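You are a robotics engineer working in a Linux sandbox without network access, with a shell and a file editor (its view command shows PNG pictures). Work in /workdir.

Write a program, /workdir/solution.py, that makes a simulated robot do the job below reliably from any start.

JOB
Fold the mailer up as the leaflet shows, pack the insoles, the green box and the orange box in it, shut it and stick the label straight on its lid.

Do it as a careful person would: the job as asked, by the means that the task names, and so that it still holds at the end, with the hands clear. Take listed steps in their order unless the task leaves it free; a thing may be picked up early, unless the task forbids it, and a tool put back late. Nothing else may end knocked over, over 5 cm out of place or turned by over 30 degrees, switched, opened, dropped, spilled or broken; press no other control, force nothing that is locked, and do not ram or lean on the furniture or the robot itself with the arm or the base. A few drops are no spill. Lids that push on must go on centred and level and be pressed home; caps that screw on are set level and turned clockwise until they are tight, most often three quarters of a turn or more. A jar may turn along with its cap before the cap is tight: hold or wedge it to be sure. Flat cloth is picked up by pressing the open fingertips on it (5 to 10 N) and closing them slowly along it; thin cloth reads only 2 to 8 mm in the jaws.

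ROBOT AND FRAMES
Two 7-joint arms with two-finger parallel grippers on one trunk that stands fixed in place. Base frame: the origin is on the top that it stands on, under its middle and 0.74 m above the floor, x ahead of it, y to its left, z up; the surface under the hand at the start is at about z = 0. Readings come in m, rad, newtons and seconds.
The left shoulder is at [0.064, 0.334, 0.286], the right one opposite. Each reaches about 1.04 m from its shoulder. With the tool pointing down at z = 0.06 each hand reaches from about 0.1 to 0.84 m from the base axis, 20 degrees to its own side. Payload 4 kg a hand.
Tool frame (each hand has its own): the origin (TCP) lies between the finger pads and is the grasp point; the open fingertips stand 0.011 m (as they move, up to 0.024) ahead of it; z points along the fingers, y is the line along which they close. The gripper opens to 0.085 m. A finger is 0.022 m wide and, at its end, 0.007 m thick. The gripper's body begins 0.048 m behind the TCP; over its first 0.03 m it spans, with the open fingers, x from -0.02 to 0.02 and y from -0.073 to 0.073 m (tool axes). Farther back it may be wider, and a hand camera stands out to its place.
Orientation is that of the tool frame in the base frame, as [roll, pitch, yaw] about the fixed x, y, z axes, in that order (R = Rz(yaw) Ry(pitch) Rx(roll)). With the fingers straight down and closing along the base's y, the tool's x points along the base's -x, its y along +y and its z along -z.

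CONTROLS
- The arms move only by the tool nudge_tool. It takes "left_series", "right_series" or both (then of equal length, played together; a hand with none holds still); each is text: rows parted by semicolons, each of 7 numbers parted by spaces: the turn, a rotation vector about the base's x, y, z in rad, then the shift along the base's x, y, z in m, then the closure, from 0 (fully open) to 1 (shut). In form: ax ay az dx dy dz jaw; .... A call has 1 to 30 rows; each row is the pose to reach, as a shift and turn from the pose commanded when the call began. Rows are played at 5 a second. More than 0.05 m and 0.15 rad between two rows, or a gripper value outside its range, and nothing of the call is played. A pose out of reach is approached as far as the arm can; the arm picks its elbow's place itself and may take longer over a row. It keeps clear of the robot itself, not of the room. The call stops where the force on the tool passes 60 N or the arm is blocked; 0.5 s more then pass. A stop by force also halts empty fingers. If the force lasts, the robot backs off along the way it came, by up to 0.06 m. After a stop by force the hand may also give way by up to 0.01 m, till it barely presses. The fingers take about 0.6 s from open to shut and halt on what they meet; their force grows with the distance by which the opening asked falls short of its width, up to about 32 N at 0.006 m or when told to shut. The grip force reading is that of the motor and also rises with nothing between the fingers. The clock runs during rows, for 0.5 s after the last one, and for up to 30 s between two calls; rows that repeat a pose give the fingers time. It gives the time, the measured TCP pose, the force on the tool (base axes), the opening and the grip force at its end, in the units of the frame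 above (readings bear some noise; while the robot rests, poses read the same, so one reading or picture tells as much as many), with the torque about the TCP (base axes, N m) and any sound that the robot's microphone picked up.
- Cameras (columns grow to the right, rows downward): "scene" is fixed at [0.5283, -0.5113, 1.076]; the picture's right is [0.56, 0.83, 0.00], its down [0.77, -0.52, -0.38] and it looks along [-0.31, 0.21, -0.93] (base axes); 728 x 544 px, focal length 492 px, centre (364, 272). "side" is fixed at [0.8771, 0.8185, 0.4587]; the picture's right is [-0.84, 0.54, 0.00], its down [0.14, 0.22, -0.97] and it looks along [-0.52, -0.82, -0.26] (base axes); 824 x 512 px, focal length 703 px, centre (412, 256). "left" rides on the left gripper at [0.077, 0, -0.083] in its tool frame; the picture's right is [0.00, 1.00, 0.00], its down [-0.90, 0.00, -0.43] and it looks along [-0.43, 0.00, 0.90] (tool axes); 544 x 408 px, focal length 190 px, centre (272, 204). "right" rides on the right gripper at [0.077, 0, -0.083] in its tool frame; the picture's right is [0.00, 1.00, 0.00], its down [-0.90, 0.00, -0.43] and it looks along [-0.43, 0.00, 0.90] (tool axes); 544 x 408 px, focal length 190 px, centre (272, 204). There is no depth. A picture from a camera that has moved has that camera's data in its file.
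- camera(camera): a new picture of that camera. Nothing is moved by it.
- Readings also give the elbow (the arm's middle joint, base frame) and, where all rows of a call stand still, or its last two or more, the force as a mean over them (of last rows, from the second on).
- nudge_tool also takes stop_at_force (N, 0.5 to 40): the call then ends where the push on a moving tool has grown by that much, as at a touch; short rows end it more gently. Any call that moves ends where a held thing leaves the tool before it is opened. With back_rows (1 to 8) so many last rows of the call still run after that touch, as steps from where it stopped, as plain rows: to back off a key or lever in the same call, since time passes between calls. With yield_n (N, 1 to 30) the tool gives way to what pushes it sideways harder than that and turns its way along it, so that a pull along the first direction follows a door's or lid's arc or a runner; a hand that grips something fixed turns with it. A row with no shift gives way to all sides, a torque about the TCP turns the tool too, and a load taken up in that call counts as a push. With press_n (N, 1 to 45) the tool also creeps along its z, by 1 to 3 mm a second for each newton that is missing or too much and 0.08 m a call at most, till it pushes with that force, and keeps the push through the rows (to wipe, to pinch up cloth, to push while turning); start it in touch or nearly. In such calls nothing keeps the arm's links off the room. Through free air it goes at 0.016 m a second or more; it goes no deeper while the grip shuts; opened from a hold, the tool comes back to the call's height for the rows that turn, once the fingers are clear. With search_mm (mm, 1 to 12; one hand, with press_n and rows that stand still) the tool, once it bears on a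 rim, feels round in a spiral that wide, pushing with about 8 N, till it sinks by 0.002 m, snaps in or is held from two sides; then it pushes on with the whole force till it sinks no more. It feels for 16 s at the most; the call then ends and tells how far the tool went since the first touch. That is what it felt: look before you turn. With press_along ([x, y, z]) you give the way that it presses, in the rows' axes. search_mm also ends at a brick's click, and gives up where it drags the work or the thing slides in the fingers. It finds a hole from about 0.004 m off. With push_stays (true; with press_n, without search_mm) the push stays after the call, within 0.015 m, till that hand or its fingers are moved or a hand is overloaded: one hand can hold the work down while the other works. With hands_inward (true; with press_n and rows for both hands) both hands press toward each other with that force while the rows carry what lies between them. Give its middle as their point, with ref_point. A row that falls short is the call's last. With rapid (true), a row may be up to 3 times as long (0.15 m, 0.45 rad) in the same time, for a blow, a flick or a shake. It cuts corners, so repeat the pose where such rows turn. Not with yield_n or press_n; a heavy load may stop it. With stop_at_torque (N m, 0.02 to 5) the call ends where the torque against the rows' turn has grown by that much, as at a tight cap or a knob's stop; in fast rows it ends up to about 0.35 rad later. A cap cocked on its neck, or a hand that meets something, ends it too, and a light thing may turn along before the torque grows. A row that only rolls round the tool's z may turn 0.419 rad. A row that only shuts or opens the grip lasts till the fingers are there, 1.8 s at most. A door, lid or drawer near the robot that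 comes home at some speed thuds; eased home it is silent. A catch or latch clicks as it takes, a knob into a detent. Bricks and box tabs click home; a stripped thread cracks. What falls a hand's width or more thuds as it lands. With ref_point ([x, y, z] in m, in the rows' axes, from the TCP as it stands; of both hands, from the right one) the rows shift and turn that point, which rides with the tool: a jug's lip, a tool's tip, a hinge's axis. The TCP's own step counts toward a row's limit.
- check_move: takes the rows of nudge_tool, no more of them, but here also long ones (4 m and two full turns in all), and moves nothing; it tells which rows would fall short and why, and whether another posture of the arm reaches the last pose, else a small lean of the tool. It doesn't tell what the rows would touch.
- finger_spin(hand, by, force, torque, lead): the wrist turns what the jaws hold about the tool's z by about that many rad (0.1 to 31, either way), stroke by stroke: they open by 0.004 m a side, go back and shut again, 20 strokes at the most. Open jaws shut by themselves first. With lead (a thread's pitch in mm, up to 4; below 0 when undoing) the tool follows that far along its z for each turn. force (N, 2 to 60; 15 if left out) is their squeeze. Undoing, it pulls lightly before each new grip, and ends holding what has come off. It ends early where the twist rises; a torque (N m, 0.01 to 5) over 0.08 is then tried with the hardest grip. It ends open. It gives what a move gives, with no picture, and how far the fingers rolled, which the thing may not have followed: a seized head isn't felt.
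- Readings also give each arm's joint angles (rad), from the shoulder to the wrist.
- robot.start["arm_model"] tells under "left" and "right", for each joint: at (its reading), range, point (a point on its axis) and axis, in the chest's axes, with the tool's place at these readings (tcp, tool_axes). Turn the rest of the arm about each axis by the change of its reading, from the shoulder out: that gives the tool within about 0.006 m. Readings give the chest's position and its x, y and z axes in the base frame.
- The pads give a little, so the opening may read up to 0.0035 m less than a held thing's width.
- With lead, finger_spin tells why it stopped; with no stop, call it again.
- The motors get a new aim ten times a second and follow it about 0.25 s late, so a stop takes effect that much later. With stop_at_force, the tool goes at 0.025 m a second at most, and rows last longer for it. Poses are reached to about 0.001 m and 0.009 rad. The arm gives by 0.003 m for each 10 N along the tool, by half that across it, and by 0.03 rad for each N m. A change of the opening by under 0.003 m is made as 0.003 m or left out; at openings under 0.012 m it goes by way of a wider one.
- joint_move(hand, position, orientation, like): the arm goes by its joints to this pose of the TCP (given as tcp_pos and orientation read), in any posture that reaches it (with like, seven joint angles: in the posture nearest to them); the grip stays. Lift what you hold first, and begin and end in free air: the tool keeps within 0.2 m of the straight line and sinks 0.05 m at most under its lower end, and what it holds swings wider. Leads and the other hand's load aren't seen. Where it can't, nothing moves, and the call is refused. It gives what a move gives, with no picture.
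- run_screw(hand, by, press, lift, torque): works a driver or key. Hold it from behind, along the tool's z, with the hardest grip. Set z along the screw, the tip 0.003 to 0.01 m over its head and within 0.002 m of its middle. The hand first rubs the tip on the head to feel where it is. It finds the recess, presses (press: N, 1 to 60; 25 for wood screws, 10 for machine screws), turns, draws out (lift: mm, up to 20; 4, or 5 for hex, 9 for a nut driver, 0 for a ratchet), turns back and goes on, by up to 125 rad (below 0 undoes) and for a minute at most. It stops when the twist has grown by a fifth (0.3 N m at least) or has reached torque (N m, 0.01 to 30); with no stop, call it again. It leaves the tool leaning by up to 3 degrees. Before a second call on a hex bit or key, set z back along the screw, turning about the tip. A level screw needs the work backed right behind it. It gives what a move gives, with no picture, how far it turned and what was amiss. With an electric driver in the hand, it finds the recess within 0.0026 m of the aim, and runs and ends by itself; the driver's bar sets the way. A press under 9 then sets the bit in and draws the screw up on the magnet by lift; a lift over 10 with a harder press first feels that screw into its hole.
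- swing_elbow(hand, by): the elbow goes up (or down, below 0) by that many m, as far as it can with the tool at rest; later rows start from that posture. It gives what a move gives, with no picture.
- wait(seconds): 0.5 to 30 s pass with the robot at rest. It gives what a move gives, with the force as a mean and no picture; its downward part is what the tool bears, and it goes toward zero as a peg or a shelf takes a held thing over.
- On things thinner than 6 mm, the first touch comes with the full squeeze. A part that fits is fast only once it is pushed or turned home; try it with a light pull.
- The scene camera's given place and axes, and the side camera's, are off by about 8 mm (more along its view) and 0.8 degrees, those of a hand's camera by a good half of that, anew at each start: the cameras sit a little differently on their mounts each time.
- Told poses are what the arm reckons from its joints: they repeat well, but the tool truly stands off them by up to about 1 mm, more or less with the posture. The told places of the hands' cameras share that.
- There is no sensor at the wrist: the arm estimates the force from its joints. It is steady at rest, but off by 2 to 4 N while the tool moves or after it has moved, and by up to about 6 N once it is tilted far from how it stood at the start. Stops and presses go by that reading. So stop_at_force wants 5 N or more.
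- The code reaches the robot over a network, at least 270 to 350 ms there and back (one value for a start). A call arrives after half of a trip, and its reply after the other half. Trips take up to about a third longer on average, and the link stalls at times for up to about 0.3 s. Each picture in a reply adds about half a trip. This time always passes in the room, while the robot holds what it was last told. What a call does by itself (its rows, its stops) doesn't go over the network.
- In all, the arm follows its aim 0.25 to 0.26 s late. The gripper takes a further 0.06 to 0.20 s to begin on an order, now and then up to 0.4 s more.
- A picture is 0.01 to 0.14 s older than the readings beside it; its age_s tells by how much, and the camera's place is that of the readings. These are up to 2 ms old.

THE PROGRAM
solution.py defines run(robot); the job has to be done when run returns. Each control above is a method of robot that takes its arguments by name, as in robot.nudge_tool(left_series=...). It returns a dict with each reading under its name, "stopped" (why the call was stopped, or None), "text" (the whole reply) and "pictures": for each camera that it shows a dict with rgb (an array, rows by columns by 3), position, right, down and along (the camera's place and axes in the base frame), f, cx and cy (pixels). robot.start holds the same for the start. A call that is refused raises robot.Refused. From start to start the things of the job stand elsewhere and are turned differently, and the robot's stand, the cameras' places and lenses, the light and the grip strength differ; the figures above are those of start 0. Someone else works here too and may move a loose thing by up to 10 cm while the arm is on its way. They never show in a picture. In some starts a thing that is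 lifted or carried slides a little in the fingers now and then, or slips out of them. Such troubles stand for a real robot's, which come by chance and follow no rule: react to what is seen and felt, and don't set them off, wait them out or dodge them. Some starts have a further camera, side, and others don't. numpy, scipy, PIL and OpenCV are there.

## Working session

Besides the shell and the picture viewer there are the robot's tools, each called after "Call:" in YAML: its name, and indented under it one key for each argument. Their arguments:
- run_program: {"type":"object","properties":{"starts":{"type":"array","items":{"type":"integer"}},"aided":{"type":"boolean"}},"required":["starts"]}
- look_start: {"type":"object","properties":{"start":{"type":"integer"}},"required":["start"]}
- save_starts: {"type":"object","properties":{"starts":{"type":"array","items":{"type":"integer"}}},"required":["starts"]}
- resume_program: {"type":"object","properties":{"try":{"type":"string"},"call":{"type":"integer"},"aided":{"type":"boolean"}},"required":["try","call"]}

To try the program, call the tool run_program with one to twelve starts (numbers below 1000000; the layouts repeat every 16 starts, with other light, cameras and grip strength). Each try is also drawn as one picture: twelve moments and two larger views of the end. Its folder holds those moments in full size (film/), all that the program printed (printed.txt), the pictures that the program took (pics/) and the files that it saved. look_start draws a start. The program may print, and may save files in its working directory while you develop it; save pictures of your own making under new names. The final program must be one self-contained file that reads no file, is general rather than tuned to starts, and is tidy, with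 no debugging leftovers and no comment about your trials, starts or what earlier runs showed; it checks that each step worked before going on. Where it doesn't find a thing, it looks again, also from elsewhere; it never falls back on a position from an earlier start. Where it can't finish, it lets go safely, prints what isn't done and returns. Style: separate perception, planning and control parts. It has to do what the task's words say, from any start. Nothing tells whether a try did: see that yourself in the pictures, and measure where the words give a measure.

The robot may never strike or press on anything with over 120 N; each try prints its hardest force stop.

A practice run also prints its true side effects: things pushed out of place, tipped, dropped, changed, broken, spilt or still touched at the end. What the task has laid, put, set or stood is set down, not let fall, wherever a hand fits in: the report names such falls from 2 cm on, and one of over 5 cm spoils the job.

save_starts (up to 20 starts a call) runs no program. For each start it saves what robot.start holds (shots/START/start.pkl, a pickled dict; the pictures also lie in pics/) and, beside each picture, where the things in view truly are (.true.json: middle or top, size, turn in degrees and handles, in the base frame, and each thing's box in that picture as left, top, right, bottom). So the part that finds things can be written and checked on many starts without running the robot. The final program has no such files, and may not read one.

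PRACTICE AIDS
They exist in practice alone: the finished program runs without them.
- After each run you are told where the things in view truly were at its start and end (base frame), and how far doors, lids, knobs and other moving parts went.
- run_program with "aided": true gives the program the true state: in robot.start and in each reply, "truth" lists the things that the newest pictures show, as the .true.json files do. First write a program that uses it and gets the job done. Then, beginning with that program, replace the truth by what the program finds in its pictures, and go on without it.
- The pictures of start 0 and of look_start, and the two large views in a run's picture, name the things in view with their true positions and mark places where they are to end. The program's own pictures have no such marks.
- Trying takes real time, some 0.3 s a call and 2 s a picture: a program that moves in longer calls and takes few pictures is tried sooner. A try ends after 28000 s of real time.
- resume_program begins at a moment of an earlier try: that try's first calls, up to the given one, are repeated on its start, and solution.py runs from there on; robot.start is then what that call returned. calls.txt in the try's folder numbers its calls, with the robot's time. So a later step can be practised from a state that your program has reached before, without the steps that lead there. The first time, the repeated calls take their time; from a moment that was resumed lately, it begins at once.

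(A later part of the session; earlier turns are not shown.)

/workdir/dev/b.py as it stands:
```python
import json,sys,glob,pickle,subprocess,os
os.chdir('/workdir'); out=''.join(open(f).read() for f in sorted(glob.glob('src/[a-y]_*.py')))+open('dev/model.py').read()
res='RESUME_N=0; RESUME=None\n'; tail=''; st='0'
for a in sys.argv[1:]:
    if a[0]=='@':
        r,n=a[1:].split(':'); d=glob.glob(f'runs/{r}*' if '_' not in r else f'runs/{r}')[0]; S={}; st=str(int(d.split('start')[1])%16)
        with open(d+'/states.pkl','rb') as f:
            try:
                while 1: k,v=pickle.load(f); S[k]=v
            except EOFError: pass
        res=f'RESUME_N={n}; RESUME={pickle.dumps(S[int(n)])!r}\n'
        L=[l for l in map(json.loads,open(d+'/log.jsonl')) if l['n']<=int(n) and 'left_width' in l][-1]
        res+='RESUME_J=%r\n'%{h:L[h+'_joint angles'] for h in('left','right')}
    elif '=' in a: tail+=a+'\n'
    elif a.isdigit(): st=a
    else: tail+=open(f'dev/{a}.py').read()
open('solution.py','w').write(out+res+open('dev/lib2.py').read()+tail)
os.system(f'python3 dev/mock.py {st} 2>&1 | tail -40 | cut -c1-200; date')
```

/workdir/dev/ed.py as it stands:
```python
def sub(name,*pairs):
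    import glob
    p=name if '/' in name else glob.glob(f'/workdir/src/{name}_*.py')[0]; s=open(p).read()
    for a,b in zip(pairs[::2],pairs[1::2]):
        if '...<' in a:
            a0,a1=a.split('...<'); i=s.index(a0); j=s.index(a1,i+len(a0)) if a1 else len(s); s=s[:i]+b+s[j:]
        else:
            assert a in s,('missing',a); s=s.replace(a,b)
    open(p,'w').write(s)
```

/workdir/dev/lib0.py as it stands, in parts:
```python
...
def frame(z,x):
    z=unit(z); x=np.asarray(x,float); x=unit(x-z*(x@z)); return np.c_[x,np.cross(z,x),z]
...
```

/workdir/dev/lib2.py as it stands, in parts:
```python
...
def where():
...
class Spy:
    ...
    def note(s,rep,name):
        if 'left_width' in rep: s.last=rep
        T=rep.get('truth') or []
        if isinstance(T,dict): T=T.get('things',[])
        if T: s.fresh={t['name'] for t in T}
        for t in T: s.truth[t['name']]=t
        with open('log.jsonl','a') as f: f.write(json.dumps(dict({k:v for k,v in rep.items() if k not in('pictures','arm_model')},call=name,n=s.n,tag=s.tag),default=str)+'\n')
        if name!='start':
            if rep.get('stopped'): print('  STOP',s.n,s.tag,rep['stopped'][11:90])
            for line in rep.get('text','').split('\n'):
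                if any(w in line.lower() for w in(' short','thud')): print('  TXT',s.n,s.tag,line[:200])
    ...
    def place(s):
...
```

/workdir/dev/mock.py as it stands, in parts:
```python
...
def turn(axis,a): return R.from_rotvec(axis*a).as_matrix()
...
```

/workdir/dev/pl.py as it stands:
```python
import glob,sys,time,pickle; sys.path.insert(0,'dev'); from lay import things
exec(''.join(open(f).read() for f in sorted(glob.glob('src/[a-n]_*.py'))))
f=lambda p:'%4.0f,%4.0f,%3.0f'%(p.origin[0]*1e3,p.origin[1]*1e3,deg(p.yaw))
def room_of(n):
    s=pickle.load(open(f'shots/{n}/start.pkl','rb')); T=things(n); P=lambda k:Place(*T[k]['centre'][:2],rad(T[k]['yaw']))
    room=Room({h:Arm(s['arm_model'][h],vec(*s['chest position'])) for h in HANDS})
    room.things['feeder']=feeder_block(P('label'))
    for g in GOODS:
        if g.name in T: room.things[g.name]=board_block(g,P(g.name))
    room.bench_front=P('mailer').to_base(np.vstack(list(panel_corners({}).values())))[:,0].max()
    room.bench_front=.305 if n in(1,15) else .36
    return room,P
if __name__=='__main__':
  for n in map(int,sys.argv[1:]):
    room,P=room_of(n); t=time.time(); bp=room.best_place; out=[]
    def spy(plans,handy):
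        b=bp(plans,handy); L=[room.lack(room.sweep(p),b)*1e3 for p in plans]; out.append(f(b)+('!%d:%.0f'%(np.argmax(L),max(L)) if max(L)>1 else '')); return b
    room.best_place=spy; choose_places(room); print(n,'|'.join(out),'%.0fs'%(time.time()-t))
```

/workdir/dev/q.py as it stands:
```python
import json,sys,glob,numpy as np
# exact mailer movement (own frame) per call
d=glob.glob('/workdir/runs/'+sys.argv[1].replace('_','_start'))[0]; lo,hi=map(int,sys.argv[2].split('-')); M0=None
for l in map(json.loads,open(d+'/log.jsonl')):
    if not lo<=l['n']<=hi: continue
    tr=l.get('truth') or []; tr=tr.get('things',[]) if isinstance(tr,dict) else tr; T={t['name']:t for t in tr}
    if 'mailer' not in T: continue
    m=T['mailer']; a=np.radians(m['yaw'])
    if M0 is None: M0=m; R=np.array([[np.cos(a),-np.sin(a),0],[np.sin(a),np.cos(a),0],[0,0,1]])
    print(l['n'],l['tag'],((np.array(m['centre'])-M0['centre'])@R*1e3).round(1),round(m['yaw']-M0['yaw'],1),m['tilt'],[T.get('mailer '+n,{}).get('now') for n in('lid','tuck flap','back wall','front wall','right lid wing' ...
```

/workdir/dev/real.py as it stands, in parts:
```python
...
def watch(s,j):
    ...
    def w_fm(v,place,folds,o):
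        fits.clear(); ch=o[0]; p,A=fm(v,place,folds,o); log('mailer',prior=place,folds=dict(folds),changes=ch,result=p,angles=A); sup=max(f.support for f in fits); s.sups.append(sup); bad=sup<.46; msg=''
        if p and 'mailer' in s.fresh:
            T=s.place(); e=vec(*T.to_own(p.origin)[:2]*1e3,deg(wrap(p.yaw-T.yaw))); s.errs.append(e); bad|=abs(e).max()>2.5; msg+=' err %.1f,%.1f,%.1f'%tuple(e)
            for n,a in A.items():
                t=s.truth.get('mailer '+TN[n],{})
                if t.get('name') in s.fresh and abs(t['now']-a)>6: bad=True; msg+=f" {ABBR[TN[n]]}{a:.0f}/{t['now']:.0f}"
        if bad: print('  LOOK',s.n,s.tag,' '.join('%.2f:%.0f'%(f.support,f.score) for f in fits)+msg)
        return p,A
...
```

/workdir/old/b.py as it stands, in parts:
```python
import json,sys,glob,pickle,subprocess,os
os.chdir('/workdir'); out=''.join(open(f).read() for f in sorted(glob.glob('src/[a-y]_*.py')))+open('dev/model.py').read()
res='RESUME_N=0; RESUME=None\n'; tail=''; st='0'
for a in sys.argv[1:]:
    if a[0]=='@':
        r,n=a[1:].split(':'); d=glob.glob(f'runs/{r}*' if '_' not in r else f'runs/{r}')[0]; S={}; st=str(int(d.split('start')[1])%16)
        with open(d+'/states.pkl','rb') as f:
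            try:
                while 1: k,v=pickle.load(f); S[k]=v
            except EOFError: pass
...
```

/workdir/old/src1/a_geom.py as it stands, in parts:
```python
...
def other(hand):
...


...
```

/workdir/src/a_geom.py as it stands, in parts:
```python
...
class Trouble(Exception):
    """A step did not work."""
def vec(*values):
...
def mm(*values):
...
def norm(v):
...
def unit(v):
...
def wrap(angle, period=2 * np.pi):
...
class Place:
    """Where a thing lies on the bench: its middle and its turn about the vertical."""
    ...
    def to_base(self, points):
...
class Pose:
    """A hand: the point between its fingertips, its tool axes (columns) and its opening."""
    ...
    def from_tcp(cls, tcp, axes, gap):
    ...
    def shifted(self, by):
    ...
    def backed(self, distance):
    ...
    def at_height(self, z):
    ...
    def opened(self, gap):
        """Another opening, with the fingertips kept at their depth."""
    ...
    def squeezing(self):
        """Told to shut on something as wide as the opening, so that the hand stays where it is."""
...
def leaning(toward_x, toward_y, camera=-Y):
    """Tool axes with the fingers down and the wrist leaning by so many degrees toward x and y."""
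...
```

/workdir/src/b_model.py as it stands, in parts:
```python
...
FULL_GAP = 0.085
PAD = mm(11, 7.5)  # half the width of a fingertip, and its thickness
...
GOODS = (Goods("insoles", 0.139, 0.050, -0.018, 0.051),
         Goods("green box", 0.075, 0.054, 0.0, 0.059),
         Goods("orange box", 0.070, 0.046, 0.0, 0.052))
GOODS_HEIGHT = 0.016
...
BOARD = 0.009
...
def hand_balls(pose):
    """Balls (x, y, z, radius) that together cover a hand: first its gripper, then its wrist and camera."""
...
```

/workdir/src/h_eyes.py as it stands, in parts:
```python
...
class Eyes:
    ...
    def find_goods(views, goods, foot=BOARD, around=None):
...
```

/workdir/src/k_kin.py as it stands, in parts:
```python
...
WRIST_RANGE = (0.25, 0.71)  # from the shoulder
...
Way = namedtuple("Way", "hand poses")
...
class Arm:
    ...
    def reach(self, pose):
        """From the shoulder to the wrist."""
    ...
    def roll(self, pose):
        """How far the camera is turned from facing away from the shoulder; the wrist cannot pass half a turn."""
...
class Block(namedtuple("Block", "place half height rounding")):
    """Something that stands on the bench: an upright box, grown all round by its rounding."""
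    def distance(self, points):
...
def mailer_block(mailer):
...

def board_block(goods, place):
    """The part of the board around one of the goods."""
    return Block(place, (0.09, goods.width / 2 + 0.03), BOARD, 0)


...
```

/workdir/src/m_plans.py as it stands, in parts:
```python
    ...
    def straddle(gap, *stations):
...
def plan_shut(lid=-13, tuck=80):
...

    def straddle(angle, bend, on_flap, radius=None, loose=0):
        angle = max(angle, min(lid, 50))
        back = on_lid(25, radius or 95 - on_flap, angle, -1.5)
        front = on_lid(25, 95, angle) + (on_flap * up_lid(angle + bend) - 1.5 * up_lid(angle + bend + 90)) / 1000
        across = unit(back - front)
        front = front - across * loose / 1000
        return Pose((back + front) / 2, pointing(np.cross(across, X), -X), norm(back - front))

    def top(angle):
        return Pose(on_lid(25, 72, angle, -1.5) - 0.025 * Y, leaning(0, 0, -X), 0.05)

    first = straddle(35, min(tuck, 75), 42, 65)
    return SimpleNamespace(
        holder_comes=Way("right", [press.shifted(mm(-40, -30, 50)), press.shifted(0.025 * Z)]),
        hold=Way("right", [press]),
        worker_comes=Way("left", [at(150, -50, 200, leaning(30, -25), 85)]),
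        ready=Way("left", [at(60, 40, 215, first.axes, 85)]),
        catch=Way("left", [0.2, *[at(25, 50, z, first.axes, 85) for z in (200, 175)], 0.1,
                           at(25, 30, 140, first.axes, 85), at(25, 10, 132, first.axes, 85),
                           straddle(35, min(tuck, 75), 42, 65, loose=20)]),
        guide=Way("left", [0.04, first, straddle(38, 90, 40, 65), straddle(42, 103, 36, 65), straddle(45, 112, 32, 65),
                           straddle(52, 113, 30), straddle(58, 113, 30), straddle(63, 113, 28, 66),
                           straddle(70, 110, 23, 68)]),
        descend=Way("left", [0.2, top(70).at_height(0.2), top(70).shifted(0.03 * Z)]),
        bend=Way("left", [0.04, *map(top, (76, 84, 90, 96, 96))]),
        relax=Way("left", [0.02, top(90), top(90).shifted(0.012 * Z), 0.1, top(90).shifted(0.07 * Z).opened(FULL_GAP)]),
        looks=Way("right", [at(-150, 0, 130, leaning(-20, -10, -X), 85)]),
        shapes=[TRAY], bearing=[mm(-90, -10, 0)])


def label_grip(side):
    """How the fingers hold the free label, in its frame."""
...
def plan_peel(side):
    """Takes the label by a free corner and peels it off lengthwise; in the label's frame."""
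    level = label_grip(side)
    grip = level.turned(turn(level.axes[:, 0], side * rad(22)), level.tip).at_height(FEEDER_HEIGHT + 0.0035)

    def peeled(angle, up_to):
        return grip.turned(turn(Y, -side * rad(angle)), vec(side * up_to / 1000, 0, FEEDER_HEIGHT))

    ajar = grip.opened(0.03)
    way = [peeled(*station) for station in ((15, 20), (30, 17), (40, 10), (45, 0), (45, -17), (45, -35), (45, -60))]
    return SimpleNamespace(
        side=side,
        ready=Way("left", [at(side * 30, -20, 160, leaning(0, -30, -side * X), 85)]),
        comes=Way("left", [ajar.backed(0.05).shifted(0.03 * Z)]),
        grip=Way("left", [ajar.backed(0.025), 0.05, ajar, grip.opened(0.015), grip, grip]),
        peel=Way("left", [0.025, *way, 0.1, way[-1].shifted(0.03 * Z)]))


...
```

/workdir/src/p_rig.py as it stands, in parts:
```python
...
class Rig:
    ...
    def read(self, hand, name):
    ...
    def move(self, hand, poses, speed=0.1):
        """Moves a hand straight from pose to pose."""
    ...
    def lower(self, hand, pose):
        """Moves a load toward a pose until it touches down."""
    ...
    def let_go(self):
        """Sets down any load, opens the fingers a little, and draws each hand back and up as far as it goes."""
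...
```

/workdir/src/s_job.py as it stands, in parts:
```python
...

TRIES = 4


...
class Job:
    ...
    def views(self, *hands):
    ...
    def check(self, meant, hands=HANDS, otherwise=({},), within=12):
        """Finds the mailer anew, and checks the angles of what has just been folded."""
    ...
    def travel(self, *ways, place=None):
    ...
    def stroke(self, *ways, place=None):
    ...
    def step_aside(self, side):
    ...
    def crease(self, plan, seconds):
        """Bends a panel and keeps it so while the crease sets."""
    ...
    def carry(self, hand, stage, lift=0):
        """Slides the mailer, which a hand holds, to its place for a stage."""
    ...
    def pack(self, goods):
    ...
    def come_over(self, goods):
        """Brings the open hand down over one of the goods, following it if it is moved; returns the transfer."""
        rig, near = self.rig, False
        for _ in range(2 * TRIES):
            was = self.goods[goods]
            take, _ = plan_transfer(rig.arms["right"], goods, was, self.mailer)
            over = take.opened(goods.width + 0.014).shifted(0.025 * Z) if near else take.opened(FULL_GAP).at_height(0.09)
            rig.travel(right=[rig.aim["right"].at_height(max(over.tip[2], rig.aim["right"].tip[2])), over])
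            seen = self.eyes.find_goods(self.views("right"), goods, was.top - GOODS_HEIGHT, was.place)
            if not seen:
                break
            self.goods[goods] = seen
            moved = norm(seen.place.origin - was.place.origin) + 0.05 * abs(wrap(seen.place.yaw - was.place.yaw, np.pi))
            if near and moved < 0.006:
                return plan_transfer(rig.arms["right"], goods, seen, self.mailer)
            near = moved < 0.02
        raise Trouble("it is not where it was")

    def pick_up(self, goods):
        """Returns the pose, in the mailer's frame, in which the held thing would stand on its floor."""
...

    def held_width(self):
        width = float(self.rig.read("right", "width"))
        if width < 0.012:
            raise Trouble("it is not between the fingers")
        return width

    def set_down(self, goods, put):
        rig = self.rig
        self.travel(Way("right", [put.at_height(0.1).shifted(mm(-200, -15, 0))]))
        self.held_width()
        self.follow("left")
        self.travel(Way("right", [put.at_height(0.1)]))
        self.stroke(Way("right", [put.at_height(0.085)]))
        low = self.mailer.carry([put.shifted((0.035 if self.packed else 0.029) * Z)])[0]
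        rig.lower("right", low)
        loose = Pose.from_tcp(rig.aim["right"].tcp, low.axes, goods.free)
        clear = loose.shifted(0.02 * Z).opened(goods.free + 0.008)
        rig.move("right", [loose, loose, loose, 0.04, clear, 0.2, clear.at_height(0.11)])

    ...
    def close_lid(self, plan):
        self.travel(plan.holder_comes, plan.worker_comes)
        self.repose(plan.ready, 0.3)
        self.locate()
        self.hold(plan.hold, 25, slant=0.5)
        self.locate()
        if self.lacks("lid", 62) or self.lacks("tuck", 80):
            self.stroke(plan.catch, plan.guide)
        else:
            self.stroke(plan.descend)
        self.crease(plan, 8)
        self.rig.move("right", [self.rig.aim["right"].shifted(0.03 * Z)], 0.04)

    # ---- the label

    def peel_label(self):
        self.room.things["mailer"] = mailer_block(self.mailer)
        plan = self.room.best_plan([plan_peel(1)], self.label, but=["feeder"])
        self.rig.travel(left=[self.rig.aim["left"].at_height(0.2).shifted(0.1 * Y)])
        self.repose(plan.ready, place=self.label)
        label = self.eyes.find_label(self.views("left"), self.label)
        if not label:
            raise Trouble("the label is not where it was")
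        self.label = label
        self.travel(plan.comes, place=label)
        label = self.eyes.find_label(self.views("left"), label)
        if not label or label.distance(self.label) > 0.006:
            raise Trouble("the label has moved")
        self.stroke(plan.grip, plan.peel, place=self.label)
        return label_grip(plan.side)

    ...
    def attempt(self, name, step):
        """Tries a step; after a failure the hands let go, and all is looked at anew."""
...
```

```bash
cd /workdir && PYTHONPATH=dev python3 - <<'E'
from ed import sub
sub('a','''    def distance(self, other):...<    def carry''','''    def distance(self, other, period=2 * np.pi):
        """About how far the points of a hand-sized thing lie apart at the two places."""
        return norm(self.origin - other.origin) + 0.1 * abs(wrap(self.yaw - other.yaw, period))

''')
sub('s',"label.distance(self.label) > 0.006","label.distance(self.label, np.pi) > 0.007",
"            moved = norm(seen.place.origin - was.place.origin) + 0.05 * abs(wrap(seen.place.yaw - was.place.yaw, np.pi))\n            if near and moved < 0.006:","            moved = seen.place.distance(was.place, np.pi)\n            if near and moved < 0.008:",
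'''        rig.move("right", [ajar.shifted(0.02 * Z), ajar, take.opened...<        width = self.held''','''        rig.move("right", [ajar.shifted(0.022 * Z)], 0.06)
        rig.lower("right", ajar)
        if rig.aim["right"].tip[2] > ajar.tip[2] + 0.005:
            self.draw_clear(goods)
            raise Trouble("there was no room for the fingers")
        rig.move("right", [take.opened(goods.width + 0.003), take.squeezing()], 0.06)
''',"    def held_width(self):",'''    def draw_clear(self, goods):
        """Draws one of the goods by its top away from its nearest neighbour."""
        rig, seen = self.rig, self.goods[goods]
        others = [self.mailer] + [self.goods[other].place for other in GOODS[GOODS.index(goods) + 1:]]
        away = unit(min((seen.place.origin - other.origin for other in others), key=norm))
        over = Pose(seen.place.origin + (seen.top + 0.03) * Z, rig.aim["right"].axes)
        rig.move("right", [rig.aim["right"].at_height(over.tip[2]), over, over, over])
        rig.lower("right", over.at_height(0.01))
        rig.move("right", [rig.aim["right"].shifted(0.035 * away - 0.002 * Z)], 0.04)

    def held_width(self):''',
'''        sprung_back, flap_outside = ...<    def close_lid''','''        self.check({"lid": 89}, ["right"], LID_MISHAPS, within=7)

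''',"TRIES = 4\n",'''TRIES = 5

# How the lid may stand if it has not shut: sprung back, with its flap outside the front wall, or still open.
LID_MISHAPS = [{"lid": lid, "tuck": tuck} for lid, tuck in ((76, 100), (50, 64), (55, 20), (15, 82))]
''','''            self.stroke(plan.catch, plan.guide)
        else:...<        self.rig.move("right"''','''            self.stroke(plan.catch, plan.guide)
            if self.rig.read("left", "width") > 0.045:
                self.rig.let_go()
                return
        else:
            self.stroke(plan.descend)
        self.crease(plan, 8)
''')
sub('m','''        guide=Way("left", [0.04, first,...<        descend=''','''        guide=Way("left", [0.02, *[first] * 3, *[straddle(*station) for station in stations for _ in range(3)]]),
''',"    first = straddle(35, min(tuck, 75), 42, 65)\n",'''    first = straddle(35, min(tuck, 75), 42, 65)
    stations = [(38, 90, 39, 65), (42, 103, 35, 65), (45, 112, 31, 65), (52, 113, 30, 65), (58, 113, 30, 65),
                (63, 113, 28, 66), (70, 110, 23, 68)]
''',"def straddle(angle, bend, on_flap, radius=None, loose=0):","def straddle(angle, bend, on_flap, radius, loose=0):","radius or 95 - on_flap","radius")
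E
cat > dev/drop.py <<'E'
def drop(j,k,where):
    """lets goods k fall at a place: where(j) gives base xy of the tip"""
    g=GOODS[k]; put=j.pick_up(g); a=j.rig.aim['right']; p=where(j,a,put); j.rig.travel(right=p); a=j.rig.aim['right']
    j.rig.move('right',[Pose.from_tcp(a.tcp,a.axes,0.075)]*5); j.rig.robot.camera(camera='right'); t=j.rig.robot.truth[g.name]; print('dropped',g.name,t['centre'],t['yaw'],t['tilt'],t['foot_top_z'])
def packs(j,k,where):
    state=[0]
    def step():
        state[0]+=1
        if state[0]==1: drop(j,k,where); raise Trouble('dropped')
        j.pack(GOODS[k])
    print(j.attempt('pack',step),j.rig.robot.n)
    for g in GOODS: t=j.rig.robot.truth[g.name]; print('  ',g.name,t['centre'],t['yaw'],t['tilt'],t['foot_top_z'],end='')
    print()
def near(k,d): return lambda j,a,put:[a.shifted(d*unit(j.goods[GOODS[k+1]].place.origin-j.goods[GOODS[k]].place.origin))]
def box(x,y=0): return lambda j,a,put:j.mailer.carry([put.at_height(0.1).shifted(mm(-200,-15,0)),put.at_height(0.1).shifted(mm(x,y,0))])
E
python3 dev/b.py real drop @064_start100001:160 FROM=7 'DO="packs(j,0,near(0,0.027)); packs(j,1,near(1,0.05)); packs(j,2,box(-50))"'
```

```text
dropped insoles [0.182, -0.628, 0.017] -173.0 0 [0.009, 0.025]
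While trying to pack: dropped
True 202
   insoles [0.182, -0.628, 0.017] -173.0 0 [0.009, 0.025]   green box [0.173, -0.548, 0.017] -173.0 0 [0.009, 0.025]   orange box [0.163, -0.463, 0.017] -173.0 0 [0.009, 0.025]
dropped green box [0.173, -0.548, 0.017] -173.0 0 [0.009, 0.025]
While trying to pack: dropped
True 244
   insoles [0.182, -0.628, 0.017] -173.0 0 [0.009, 0.025]   green box [0.173, -0.548, 0.017] -173.0 0 [0.009, 0.025]   orange box [0.163, -0.463, 0.017] -173.0 0 [0.009, 0.025]
dropped orange box [0.163, -0.463, 0.017] -173.0 0 [0.009, 0.025]
While trying to pack: dropped
True 286
   insoles [0.182, -0.628, 0.017] -173.0 0 [0.009, 0.025]   green box [0.173, -0.548, 0.017] -173.0 0 [0.009, 0.025]   orange box [0.163, -0.463, 0.017] -173.0 0 [0.009, 0.025]
CLOSE step_aside 0.005 0.14
7:313 8:329 9:345 10:364 11:366 [366] t348 M(254,-157,94) F90 B89 L-24 K19 Ef+89 Eb+89 O+90 T+88 I+92 W+11 Ef-89 Eb-90 O-90 T-92 I-87
mock ok, t 348
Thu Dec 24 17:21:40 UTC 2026
```

```bash
cd /workdir && PYTHONPATH=dev python3 - <<'E'
from ed import sub
sub('s',"            self.set_down(goods, self.pick_up(goods))","            self.step_aside(1)\n            self.set_down(goods, self.pick_up(goods))")
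E
python3 dev/b.py real drop @064_start100001:160 FROM=7 'DO="packs(j,0,near(0,0.027)); packs(j,1,near(1,0.05)); packs(j,2,box(-50))"' | tail -4
```

```text
   insoles [0.182, -0.628, 0.017] -173.0 0 [0.009, 0.025]   green box [0.173, -0.548, 0.017] -173.0 0 [0.009, 0.025]   orange box [0.163, -0.463, 0.017] -173.0 0 [0.009, 0.025]
7:316 8:332 9:348 10:367 11:369 [369] t356 M(254,-157,94) F90 B89 L-24 K19 Ef+89 Eb+89 O+90 T+88 I+92 W+11 Ef-89 Eb-90 O-90 T-92 I-87
mock ok, t 356
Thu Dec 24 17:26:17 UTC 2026
```

Call:
resume_program:
  try: "064_start100001"
  call: 160
  aided: true

```text
start 100001: the program ran to its end; ended at 1193 s after 361 calls; force stops 0; side effects: none; picture: runs/065_start100001/film.png
truly, at the start (base frame, m): mailer middle [0.157, -0.172, 0.002], turned 106.0 degrees; insoles middle [0.182, -0.628, 0.017], turned -173.0 degrees; mailer inside top [0.153, -0.173, 0.003], turned 106.0 degrees; green box middle [0.173, -0.548, 0.017], turned -173.0 degrees; orange box middle [0.163, -0.463, 0.017], turned -173.0 degrees; label middle [0.107, 0.163, 0.075], turned 62.0 degrees; work t-shirt middle [-0.102, -0.782, 0.048], its own corners (two of the hem, then the upper outer ends) [[-0.111, -0.688, 0.008], [-0.083, -0.792, 0.006], [-0.231, -0.701, 0.016], [-0.043, -0.713, 0.005]], the middle of its top edge [-0.135, -0.892, 0.008], 12% lying open; goods board middle [0.173, -0.553, 0.005], turned -173.0 degrees; laundry tub middle [-0.125, -0.79, 0.043], turned -180.0 degrees
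truly, at the end (base frame, m): mailer middle [0.265, -0.142, 0.002], turned 99.0 degrees; insoles middle [0.177, -0.6, 0.017], turned -168.0 degrees; mailer inside top [0.261, -0.142, 0.003], turned 99.0 degrees; green box middle [0.266, -0.14, 0.011], turned -81.0 degrees; orange box middle [0.272, -0.187, 0.024], turned -81.0 degrees; label middle [0.266, -0.144, 0.062], turned 97.0 degrees; mailer left wall top middle [0.279, -0.231, 0.062], turned to 91.1 degrees (shut 90.0, open 0.0); mailer left outer wall middle [0.28, -0.234, 0.032], turned to 89.6 degrees (shut 90.0, open 0.0); mailer left lid wing middle [0.277, -0.223, 0.038], turned to 89.1 degrees (shut 90.0, open 0.0); mailer left inner wall middle [0.279, -0.227, 0.033], turned to 88.2 degrees (shut 90.0, open 0.0); mailer right front ear middle [0.279, -0.048, 0.031], turned to 89.4 degrees (shut 90.0, open 0.0); mailer right wall top middle [0.251, -0.053, 0.063], turned to 85.0 degrees (shut 90.0, open 0.0); mailer left front ear middle [0.307, -0.226, 0.031], turned to 89.7 degrees (shut 90.0, open 0.0); mailer left back ear middle [0.253, -0.235, 0.03], turned to 90.0 degrees (shut 90.0, open 0.0); mailer right lid wing middle [0.251, -0.062, 0.038], turned to 93.1 degrees (shut 90.0, open 0.0); mailer right outer wall middle [0.251, -0.049, 0.032], turned to 89.6 degrees (shut 90.0, open 0.0)
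truly, parts that move: mailer left inner wall turns from 90 (shut) to 0 (open) degrees: -0 at the start, -0 to 111.5 on the way, 88.2 at the end; mailer left wall top turns from 90 (shut) to 0 (open) degrees: -0 at the start, -1.4 to 99 on the way, 91.1 at the end; mailer left front ear turns from 90 (shut) to 0 (open) degrees: -0 at the start, -25.9 to 163.4 on the way, 89.7 at the end; mailer left outer wall turns from 90 (shut) to 0 (open) degrees: -0 at the start, -0.1 to 90.6 on the way, 89.6 at the end; mailer left back ear turns from 90 (shut) to 0 (open) degrees: 0 at the start, -29.8 to 164.1 on the way, 90 at the end; mailer right front ear turns from 90 (shut) to 0 (open) degrees: -0 at the start, -25.9 to 158.4 on the way, 89.4 at the end; mailer front wall turns from 90 (shut) to 0 (open) degrees: 0 at the start, 0 to 145.7 on the way, 89.2 at the end; mailer right outer wall turns from 90 (shut) to 0 (open) degrees: -0 at the start, -0 to 90.5 on the way, 89.6 at the end
e force on the tool changed by as much as was asked; the 
While trying to pack: there was no room for the fingers
  STOP 269 pick_up row 5 (right hand): the force on the tool changed by as much as was asked; the 
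  STOP 271 draw_clear row 9 (right hand): the force on the tool changed by as much as was asked; the 
While trying to pack: there was no room for the fingers
False 278
   insoles [0.176, -0.593, 0.017] -171.0 0 [0.009, 0.025]   green box [0.173, -0.543, 0.017] -177.0 0 [0.009, 0.025]   orange box [0.163, -0.463, 0.017] -173.0 0 [0.009, 0.025]
  STOP 285 pick_up row 5 (right hand): the force on the tool changed by as much as was asked; the 
  STOP 287 draw_clear row 8 (right hand): the force on the tool changed by as much as was asked; the 
While trying to pack: there was no room for the fingers
  STOP 310 pick_up row 5 (right hand): the force on the tool changed by as much as was asked; the 
  STOP 312 draw_clear row 8 (right hand): the force on the tool changed by as much as was asked; the 
While trying to pack: there was no room for the fingers
  STOP 335 pick_up row 5 (right hand): the force on the tool changed by as much as was asked; the 
  STOP 337 draw_clear row 8 (right hand): the force on the tool changed by as much as was asked; the 
While trying to pack: there was no room for the fingers
  STOP 360 pick_up row 5 (right hand): the force on the tool changed by as much as was asked; the 
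  STOP 362 draw_clear row 8 (right hand): the force on the tool changed by as much as was asked; the 
While trying to pack: there was no room for the fingers
  STOP 389 pick_up row 5 (right hand): the force on the tool changed by as much as was asked; the 
True 398
   insoles [0.177, -0.6, 0.017] -168.0 0 [0.009, 0.025]   green box [0.255, -0.159, 0.011] -86.0 0 [0.003, 0.019]   orange box [0.163, -0.464, 0.017] -173.0 0 [0.009, 0.025]
dropped orange box [0.257, -0.206, 0.024] -84.0 22 [0.003, 0.045]
While trying to pack: dropped
True 424
   insoles [0.177, -0.6, 0.017] -168.0 0 [0.009, 0.025]   green box [0.255, -0.159, 0.011] -86.0 0 [0.003, 0.019]   orange box [0.257, -0.206, 0.024] -84.0 22 [0.003, 0.045]
7:451 8:467 While trying to shut the lid: the mailer has moved
  LOOK 500 shut:looks 0.64:34 0.65:31 0.38:26 0.43:25 0.41:27 err 1.0,0.2,-0.2 K80/94
9:500   held -0.6,-3.5,-2.1  stuck -0.6,-0.6,-1.7
10:519 11:521 [521] t1193 M(265,-142,99) F89 B91 L91 K88 Ef+89 Eb+89 O+90 T+85 I+94 W+93 Ef-90 Eb-90 O-90 T-91 I-88 W-89
minsup 0.50 maxerr [2.2 2.1 0.8]
```

```bash
cd /workdir && python3 dev/lg.py 065_100001 165-230 ins gre r rp | grep -v "survey\|attempt\|come_over" | cut -c1-140; python3 dev/lg.py 065_100001 284-315 ins gre r | cut -c1-140;  python3 dev/q.py 065_100001 467-499 | grep -v "survey" | cut -c1-150
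```

```text
## 065_start100001
165 cam ins=182,-628,17,-173,0,9,25 gre=173,-548,17,-173,0,9,25
166 pick_up rp=201,-627,54
167 pick_up rp=201,-627,32
168 pick_up ins=181,-629,18,-168,0,9,26 rp=200,-626,35
169 pick_up ins=180,-629,108,-168,0,99,116 rp=199,-626,125
188 pick_up rp=298,-355,130
193 pick_up rp=198,-598,54
194 pick_up rp=198,-599,42
195 draw_clear rp=179,-600,80
196 draw_clear rp=179,-601,49
197 draw_clear rp=183,-635,46
213 pick_up rp=296,-355,130
219 pick_up rp=196,-596,42
220 draw_clear rp=179,-598,79
221 draw_clear rp=178,-598,49
222 draw_clear rp=184,-633,46
## 065_start100001
284 pick_up ins=176,-593,17,-171,0,9,25 gre=173,-543,17,-177,0,9,25
288 draw_clear ins=176,-597,16,-169,0,8,24 r=1,-0,6
293 attempt r=0,0,0
310 pick_up r=1,-0,3
467 fold_flaps:wall.release [0. 0. 0.] 0.0 0 [-13.8, 79.7, 89.3, 90.0, None, 90.6] [-2.  0. -1.] [-0. -0.  1.]
468 close_lid:holder_comes [0. 0. 0.] 0.0 0 [-13.8, 79.7, 89.3, 90.0, None, 90.6] [-2. -1. -1.] [-2.  0. -1.]
469 close_lid:ready [0. 0. 0.] 0.0 0 [-13.8, 79.7, None, 90.0, 93.2, 90.6] [-1.  1. -3.] [-2.  0. -1.]
470 close_lid:ready [0. 0. 0.] 0.0 0 [-13.8, 79.7, None, 90.0, 93.2, 90.6]
471 close_lid:ready [0. 0. 0.] 0.0 0 [-13.8, 79.7, None, 90.0, 93.2, 90.6]
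472 hold:hold [0. 0. 0.] 0.0 0 [-13.8, 79.7, None, 90.0, 93.2, 90.6] [-1.  1. -3.] [-1. -0.  9.]
473 hold:hold [0. 0. 0.] 0.0 0 [-13.8, 79.7, None, 90.0, 93.2, 90.6] [-1.  1. -3.] [-1.  0. 28.]
474 hold:hold [0. 0. 0.] 0.0 0 [-13.8, 79.7, None, 90.0, 93.2, 90.6]
475 hold:hold [0. 0. 0.] 0.0 0 [-13.8, 79.7, None, 90.0, 93.2, 90.6]
476 close_lid:catch [ 0.7 -4.4  0. ] -3.0 0 [26.2, 79.5, None, None, 93.2, 90.6] [0. 3. 0.] [-2.  0. 27.]
477 close_lid:guide [ 1.  -6.6  0. ] -4.0 0 [54.5, 126.6, None, 90.0, 93.2, 90.6] [-3.  0.  2.] [-2.  0. 28.]
478 close_lid:guide [ 1.  -6.6  0. ] -4.0 0 [61.9, 128.1, None, 90.0, 93.2, 90.6] [-5. -1.  3.] [-2.  0. 28.]
479 crease:bend [  2.6 -14.5   0. ] -9.0 0 [80.8, 98.0, None, 90.0, 93.1, 88.0] [ 2.  6. 13.] [-1. -0. 27.]
480 crease [  2.6 -14.5   0. ] -9.0 0 [89.5, 90.1, None, 89.4, None, 89.1] [-1. -1.  8.] [-1. -1. 28.]
481 crease:relax [  2.6 -14.5   0. ] -9.0 0 [89.5, 90.1, None, 89.4, None, 89.1] [-1. -1. -0.] [-1. -1. 28.]
482 close_lid [  2.6 -14.5   0. ] -9.0 0 [85.1, 94.2, None, None, 93.1, 89.1] [-1. -1.  0.] [ 0. -0.  0.]
483 shut:looks [  2.6 -14.5   0. ] -9.0 0 [85.1, 94.2, None, 89.4, 93.1, 89.1] [-1. -1.  0.] [1. 1. 1.]
484 shut:looks [  2.6 -14.5   0. ] -9.0 0 [85.1, 94.2, None, 89.4, 93.1, 89.1]
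485 attempt [  2.6 -14.5   0. ] -9.0 0 [85.1, 94.2, None, 89.4, 93.1, 89.1] [-1. -1.  0.] [1. 2. 0.]
486 attempt [  2.6 -14.5   0. ] -9.0 0 [85.1, 94.2, None, 89.4, None, 89.1] [-1. -1. -1.] [1. 2. 0.]
487 attempt [  2.6 -14.5   0. ] -9.0 0 [85.1, 94.2, 91.0, 89.4, None, 89.1] [-1. -0. -1.] [1. 2. 0.]
488 attempt [  2.6 -14.5   0. ] -9.0 0 [85.1, 94.2, 91.0, 89.4, None, 89.1] [-1.  0. -1.] [1. 2. 0.]
489 attempt [  2.6 -14.5   0. ] -9.0 0 [85.1, 94.2, None, None, 93.1, 89.1] [-1.  0. -0.] [ 0.  1. -0.]
490 attempt [  2.6 -14.5   0. ] -9.0 0 [85.1, 94.2, None, 89.4, 93.1, 89.1] [-1.  0. -0.] [0. 1. 0.]
499 shut:looks [  2.6 -14.5   0. ] -9.0 0 [85.1, 94.2, 91.0, 89.4, None, 89.1] [-1. -1. -2.] [-1.  0.  1.]
```

```bash
cd /workdir && PYTHONPATH=dev python3 - <<'E'
from ed import sub
sub('b','# grip: where along...<GOODS_HEIGHT =','''# grip: where along its length the thing is carried; play: how much wider than it the fingers open to let it go.
Goods = namedtuple("Goods", "name length width grip play")
GOODS = (Goods("insoles", 0.139, 0.050, -0.018, 0.001),
         Goods("green box", 0.075, 0.054, 0.0, 0.005),
         Goods("orange box", 0.070, 0.046, 0.0, 0.006))
''')
sub('k',"def board_block(",'''def goods_block(goods, seen):
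    return Block(seen.place, (goods.length / 2, goods.width / 2), seen.top, 0)


def board_block(''')
sub('m',"def plan_transfer(...<def plan_wall_grip",'''def grips_on(goods):
    """The grips on one of the goods, in its frame, each with a cost: across it, else lengthwise or by an end."""
    spots = [(0, goods.grip, 0, goods.width)]
    if goods.length < FULL_GAP:
        spots.append((5, 0, np.pi / 2, goods.length))
    else:
        spots += [(5, end * (goods.length / 2 - 0.014), 0, goods.width - 0.005) for end in (1, -1)]
    for (cost, x, yaw, gap), camera, lean in itertools.product(spots, (X, -X), range(-40, 41, 5)):
        axes = turn(Z, yaw) @ leaning(lean, 0, camera)
        yield cost + abs(lean) / 10, Pose(vec(x, 0, 0.005 + 0.4 * abs(axes[2, 0]) * PAD[0]), axes, gap)


def ajar(grip):
    return grip.opened(min(grip.gap + 0.014, FULL_GAP))


def plan_transfer(arm, goods, seen, mailer, neighbours):
    """How one of the goods is taken, in the base frame, and would then stand on the mailer's floor, in that frame.
    The grip keeps clear of the neighbouring blocks and of the lid, and leans as little as the arm's reach allows."""
    foot = min((0, BOARD, BOARD + GOODS_HEIGHT), key=lambda level: abs(level + GOODS_HEIGHT - seen.top))
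    options = []
    for (cost, grip), flip in itertools.product(grips_on(goods), (0, np.pi)):
        (take,), (put,) = seen.place.carry([grip.shifted(foot * Z)]), Place(0, 0, flip).carry([grip])
        if put.axes[1, 0] < 0.1 and put.axes[1, 2] > -0.1:
            lowest, = mailer.carry([put.shifted(0.03 * Z)])
            nearest = min(norm(arm.reach(pose)) for pose in (take, take.shifted(0.05 * Z), lowest))
            rolls, balls = vec(arm.roll(take), arm.roll(lowest)), hand_balls(ajar(take))
            overlap = max((balls[:, 3] - block.distance(balls[:, :3])).max() for block in neighbours)
            lack = max(0, WRIST_RANGE[0] + 0.005 - nearest) + max(0, abs(rolls).max() - 2.7) / 10 + max(0, overlap)
            options.append((cost + 1000 * lack + 0.3 * (abs(rolls[0]) + np.ptp(rolls)), take, put))
    _, take, put = min(options, key=lambda option: option[0])
    away = min((seen.place.origin - block.place.origin for block in neighbours), key=norm)
    return SimpleNamespace(take=take, put=put, by_an_end=abs(put.tip[0]) > 0.03, away=unit(away))


''',"bearing=[mm(-90, -10, 0)])\n\n\ndef label_grip","bearing=[mm(-90, -35, 0)])\n\n\ndef label_grip",
"    ajar = grip.opened(0.03)\n","    wide = grip.opened(0.03)\n","[ajar.backed(0.05)","[wide.backed(0.05)","[ajar.backed(0.025), 0.05, ajar,","[wide.backed(0.025), 0.05, wide,")
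sub('s',"    def come_over(self...<    def held_width",'''    def transfer(self, goods):
        neighbours = [goods_block(other, self.goods[other]) for other in GOODS[GOODS.index(goods) + 1:]]
        return plan_transfer(self.rig.arms["right"], goods, self.goods[goods], self.mailer,
                             [mailer_block(self.mailer), *neighbours])

    def come_over(self, goods):
        """Brings the open hand down over one of the goods, following it if it is moved."""
        rig, near = self.rig, False
        for _ in range(2 * TRIES):
            was, take = self.goods[goods], self.transfer(goods).take
            over = ajar(take).shifted(0.025 * Z) if near else take.opened(FULL_GAP).at_height(0.09)
            height = max(0.09, rig.aim["right"].tip[2])
            rig.travel(right=[rig.aim["right"].at_height(height), over.at_height(0.09), over])
            seen = self.eyes.find_goods(self.views("right"), goods, was.top - GOODS_HEIGHT, was.place)
            if seen:
                self.goods[goods] = seen
            elif not near:
                break
            moved = seen.place.distance(was.place, np.pi) if seen else np.inf
            if near and moved < 0.008:
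                return
            near = moved < 0.02
        raise Trouble("it is not where it was")

    def pick_up(self, goods):
        """Returns the pose, in the mailer's frame, in which the held thing would stand on its floor."""
        rig = self.rig
        rig.travel(right=[Pose(self.mailer.to_base(mm(-200, -30, 120)), rig.aim["right"].axes, FULL_GAP)])
        self.come_over(goods)
        plan = self.transfer(goods)
        take = plan.take
        rig.travel(right=[ajar(take).shifted(0.024 * Z)])
        rig.lower("right", ajar(take))
        if rig.aim["right"].tip[2] > take.tip[2] + 0.005:
            raise Trouble("there was no room for the fingers")
        rig.move("right", [take.opened(take.gap + 0.003), take.squeezing()], 0.06)
        width = self.held_width()
        if plan.by_an_end:
            rig.move("right", [rig.aim["right"].shifted(0.035 * plan.away)], 0.04)
            raise Trouble("it first had to be drawn clear of its neighbour")
        rig.move("right", [take.opened(width).squeezing().at_height(0.1)], 0.12)
        self.held_width()
        return plan.put

''',"    def set_down(self, goods, put):\n        rig = self.rig\n","    def set_down(self, goods, grip):\n        rig, put = self.rig, grip.opened(self.held_width()).squeezing()\n",
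"low.axes, goods.free)","low.axes, grip.gap + goods.play)","opened(goods.free + 0.008)","opened(min(loose.gap + 0.008, FULL_GAP))")
E
python3 dev/pl.py 1 15 3; for n in 1 15; do python3 dev/b.py real $n; done; python3 dev/b.py real drop @064_start100001:160 FROM=7 'DO="packs(j,0,near(0,0.027)); packs(j,1,near(1,0.05)); packs(j,2,box(-50))"' | tail -3
```

```text
1  280,-160, 90| 251,-168, 94| 254,-224, 90!3:14| 244,-118,103| 255,-120,103| 255,-160, 92| 255,-150,112| 255,-180, 88| 238,-152,108 6s
15  280,-160, 90| 251,-168, 94!1:1| 254,-224, 90| 244,-118,103| 255,-120,103| 255,-160, 92| 255,-150,112| 255,-180, 88| 238,-152,108 6s
3  280,-160, 90| 280,-160, 90| 284,-166, 85| 255,-120,103| 255,-120,103| 255,-160, 92| 255,-150,112| 255,-180, 80| 250,-150,108 5s
CLOSE lift_edge:lift 0.006 0.006
CLOSE lift_edge:leave 0.012 0.006
0:22 1:54 2:109 3:158 4:175 5:192 6:209 7:236 8:252 9:268 10:287 11:289 [289] t566 M(157,-172,106) 
mock ok, t 566
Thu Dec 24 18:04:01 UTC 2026
CLOSE lift_edge:lift 0.008 0.011
0:22 1:55 2:110 3:159 4:176 5:193 6:210 7:237 8:253 9:269 10:288 11:290 [290] t580 M(152,-175,79) 
mock ok, t 580
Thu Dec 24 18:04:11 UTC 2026
7:316 8:332 9:348 10:367 11:369 [369] t362 M(254,-157,94) F90 B89 L-24 K19 Ef+89 Eb+89 O+90 T+88 I+92 W+11 Ef-89 Eb-90 O-90 T-92 I-87
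mock ok, t 362
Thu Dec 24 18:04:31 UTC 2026
```

```bash
cd /workdir && sed -i 's/put=j.pick_up(g);/put=j.pick_up(g).opened(j.held_width()).squeezing();/' dev/drop.py && sed -i "s/if rep.get('stopped'): print/if rep.get('stopped') and 'guide' not in s.tag: print/" dev/lib2.py && sed -i "s/abs(t\['now'\]-a)>6/abs(t['now']-a)>(6 if n=='lid' else 14)/" dev/real.py && python3 dev/b.py real drop @064_start100001:160 FROM=7 TO=9 'DO="packs(j,0,near(0,0.027)); packs(j,1,near(1,0.05)); packs(j,2,box(-50))"' | tail -3
```

```text
7:316 8:332 9:348 [348] t309 M(254,-157,94) F90 B89 L-24 K19 Ef+89 Eb+89 O+90 T+88 I+92 W+11 Ef-89 Eb-90 O-90 T-92 I-87
mock ok, t 309
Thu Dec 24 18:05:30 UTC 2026
```

Call:
resume_program:
  try: "064_start100001"
  call: 160
  aided: true

```text
start 100001: the program ran to its end; ended at 1164 s after 346 calls; force stops 0; side effects: none; picture: runs/066_start100001/film.png
truly, at the start (base frame, m): mailer middle [0.157, -0.172, 0.002], turned 106.0 degrees; insoles middle [0.182, -0.628, 0.017], turned -173.0 degrees; mailer inside top [0.153, -0.173, 0.003], turned 106.0 degrees; green box middle [0.173, -0.548, 0.017], turned -173.0 degrees; orange box middle [0.163, -0.463, 0.017], turned -173.0 degrees; label middle [0.107, 0.163, 0.075], turned 62.0 degrees; work t-shirt middle [-0.102, -0.782, 0.048], its own corners (two of the hem, then the upper outer ends) [[-0.111, -0.688, 0.008], [-0.083, -0.792, 0.006], [-0.231, -0.701, 0.016], [-0.043, -0.713, 0.005]], the middle of its top edge [-0.135, -0.892, 0.008], 12% lying open; goods board middle [0.173, -0.553, 0.005], turned -173.0 degrees; laundry tub middle [-0.125, -0.79, 0.043], turned -180.0 degrees
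truly, at the end (base frame, m): mailer middle [0.255, -0.147, 0.002], turned 99.0 degrees; insoles middle [0.254, -0.134, 0.011], turned -82.0 degrees; green box middle [0.261, -0.13, 0.027], turned -89.0 degrees; orange box middle [0.252, -0.198, 0.033], turned -82.0 degrees; label middle [0.107, 0.163, 0.075], turned 62.0 degrees; mailer lid middle [0.254, -0.147, 0.062], turned to 90.4 degrees (shut 90.0, open 0.0); mailer left wall top middle [0.269, -0.236, 0.062], turned to 91.2 degrees (shut 90.0, open 0.0); mailer right wall top middle [0.241, -0.058, 0.063], turned to 85.6 degrees (shut 90.0, open 0.0); mailer tuck flap middle [0.3, -0.14, 0.034], turned to 89.1 degrees (shut 90.0, open 0.0); mailer front wall middle [0.304, -0.139, 0.032], turned to 89.3 degrees (shut 90.0, open 0.0); mailer left lid wing middle [0.266, -0.229, 0.04], turned to 87.7 degrees (shut 90.0, open 0.0); mailer left outer wall middle [0.269, -0.24, 0.032], turned to 89.6 degrees (shut 90.0, open 0.0); mailer right lid wing middle [0.24, -0.065, 0.04], turned to 87.6 degrees (shut 90.0, open 0.0); mailer left inner wall middle [0.268, -0.233, 0.033], turned to 89.3 degrees (shut 90.0, open 0.0); mailer right inner wall middle [0.241, -0.061, 0.033], turned to 94.9 degrees (shut 90.0, open 0.0); mailer right outer wall middle [0.24, -0.055, 0.032], turned to 89.6 degrees (shut 90.0, open 0.0)
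truly, parts that move: mailer left wall top turns from 90 (shut) to 0 (open) degrees: 91.9 at the start, 90.4 to 91.9 on the way, 91.2 at the end; mailer right wall top turns from 90 (shut) to 0 (open) degrees: 87.8 at the start, 85.6 to 87.8 on the way, 85.6 at the end; mailer left outer wall turns from 90 (shut) to 0 (open) degrees: 89.5 at the start, 89.5 to 90.4 on the way, 89.6 at the end; mailer left inner wall turns from 90 (shut) to 0 (open) degrees: 87.4 at the start, 87.4 to 89.3 on the way, 89.3 at the end; mailer right outer wall turns from 90 (shut) to 0 (open) degrees: 89.5 at the start, 89.5 to 89.7 on the way, 89.6 at the end; mailer right lid wing turns from 90 (shut) to 0 (open) degrees: 11 at the start, 7.6 to 159.7 on the way, 87.6 at the end; mailer right inner wall turns from 90 (shut) to 0 (open) degrees: 91.5 at the start, 91.5 to 94.9 on the way, 94.9 at the end; mailer left lid wing turns from 90 (shut) to 0 (open) degrees: 0.2 at the start, -25 to 160.5 on the way, 87.7 at the end
dropped insoles [0.179, -0.602, 0.017] -169.0 0 [0.009, 0.025]
While trying to pack: dropped
While trying to pack: it first had to be drawn clear of its neighbour
True 227
   insoles [0.255, -0.16, 0.011] -82.0 0 [0.003, 0.019]   green box [0.173, -0.548, 0.017] -173.0 0 [0.009, 0.025]   orange box [0.163, -0.463, 0.017] -173.0 0 [0.009, 0.025]
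dropped green box [0.167, -0.5, 0.028] -175.0 24 [0.009, 0.046]
While trying to pack: dropped
True 280
   insoles [0.255, -0.16, 0.011] -82.0 0 [0.003, 0.019]   green box [0.261, -0.156, 0.027] -88.0 0 [0.019, 0.035]   orange box [0.163, -0.463, 0.017] -173.0 0 [0.009, 0.025]
dropped orange box [0.255, -0.208, 0.038] -85.0 26 [0.014, 0.062]
While trying to pack: dropped
While trying to pack: it is not where it was
While trying to pack: it is not where it was
  TXT 403 come_over right hand out of reach, approached as far as the arm can: row 18 (row 18: the arm would meet the other arm; short by 0.005 m and 0.07 rad)
While trying to pack: a pose is out of reach
While trying to pack: it is not where it was
False 445
   insoles [0.208, -0.166, 0.011] -71.0 0 [0.003, 0.019]   green box [0.213, -0.16, 0.027] -77.0 0 [0.019, 0.035]   orange box [0.218, -0.214, 0.037] -74.0 24 [0.015, 0.059]
7:472 8:488   LOOK 506 shut:looks 0.65:37 0.66:35 0.50:27 0.45:26 0.44:28 err 0.4,0.2,0.0 K70/89
9:506 [506] t1164 M(255,-147,99) F89 B89 L90 K89 Ef+89 Eb+89 O+90 T+86 I+95 W+88 Ef-89 Eb-89 O-90 T-91 I-89 W-88
minsup 0.52 maxerr [0.9 1.9 1. ]
```

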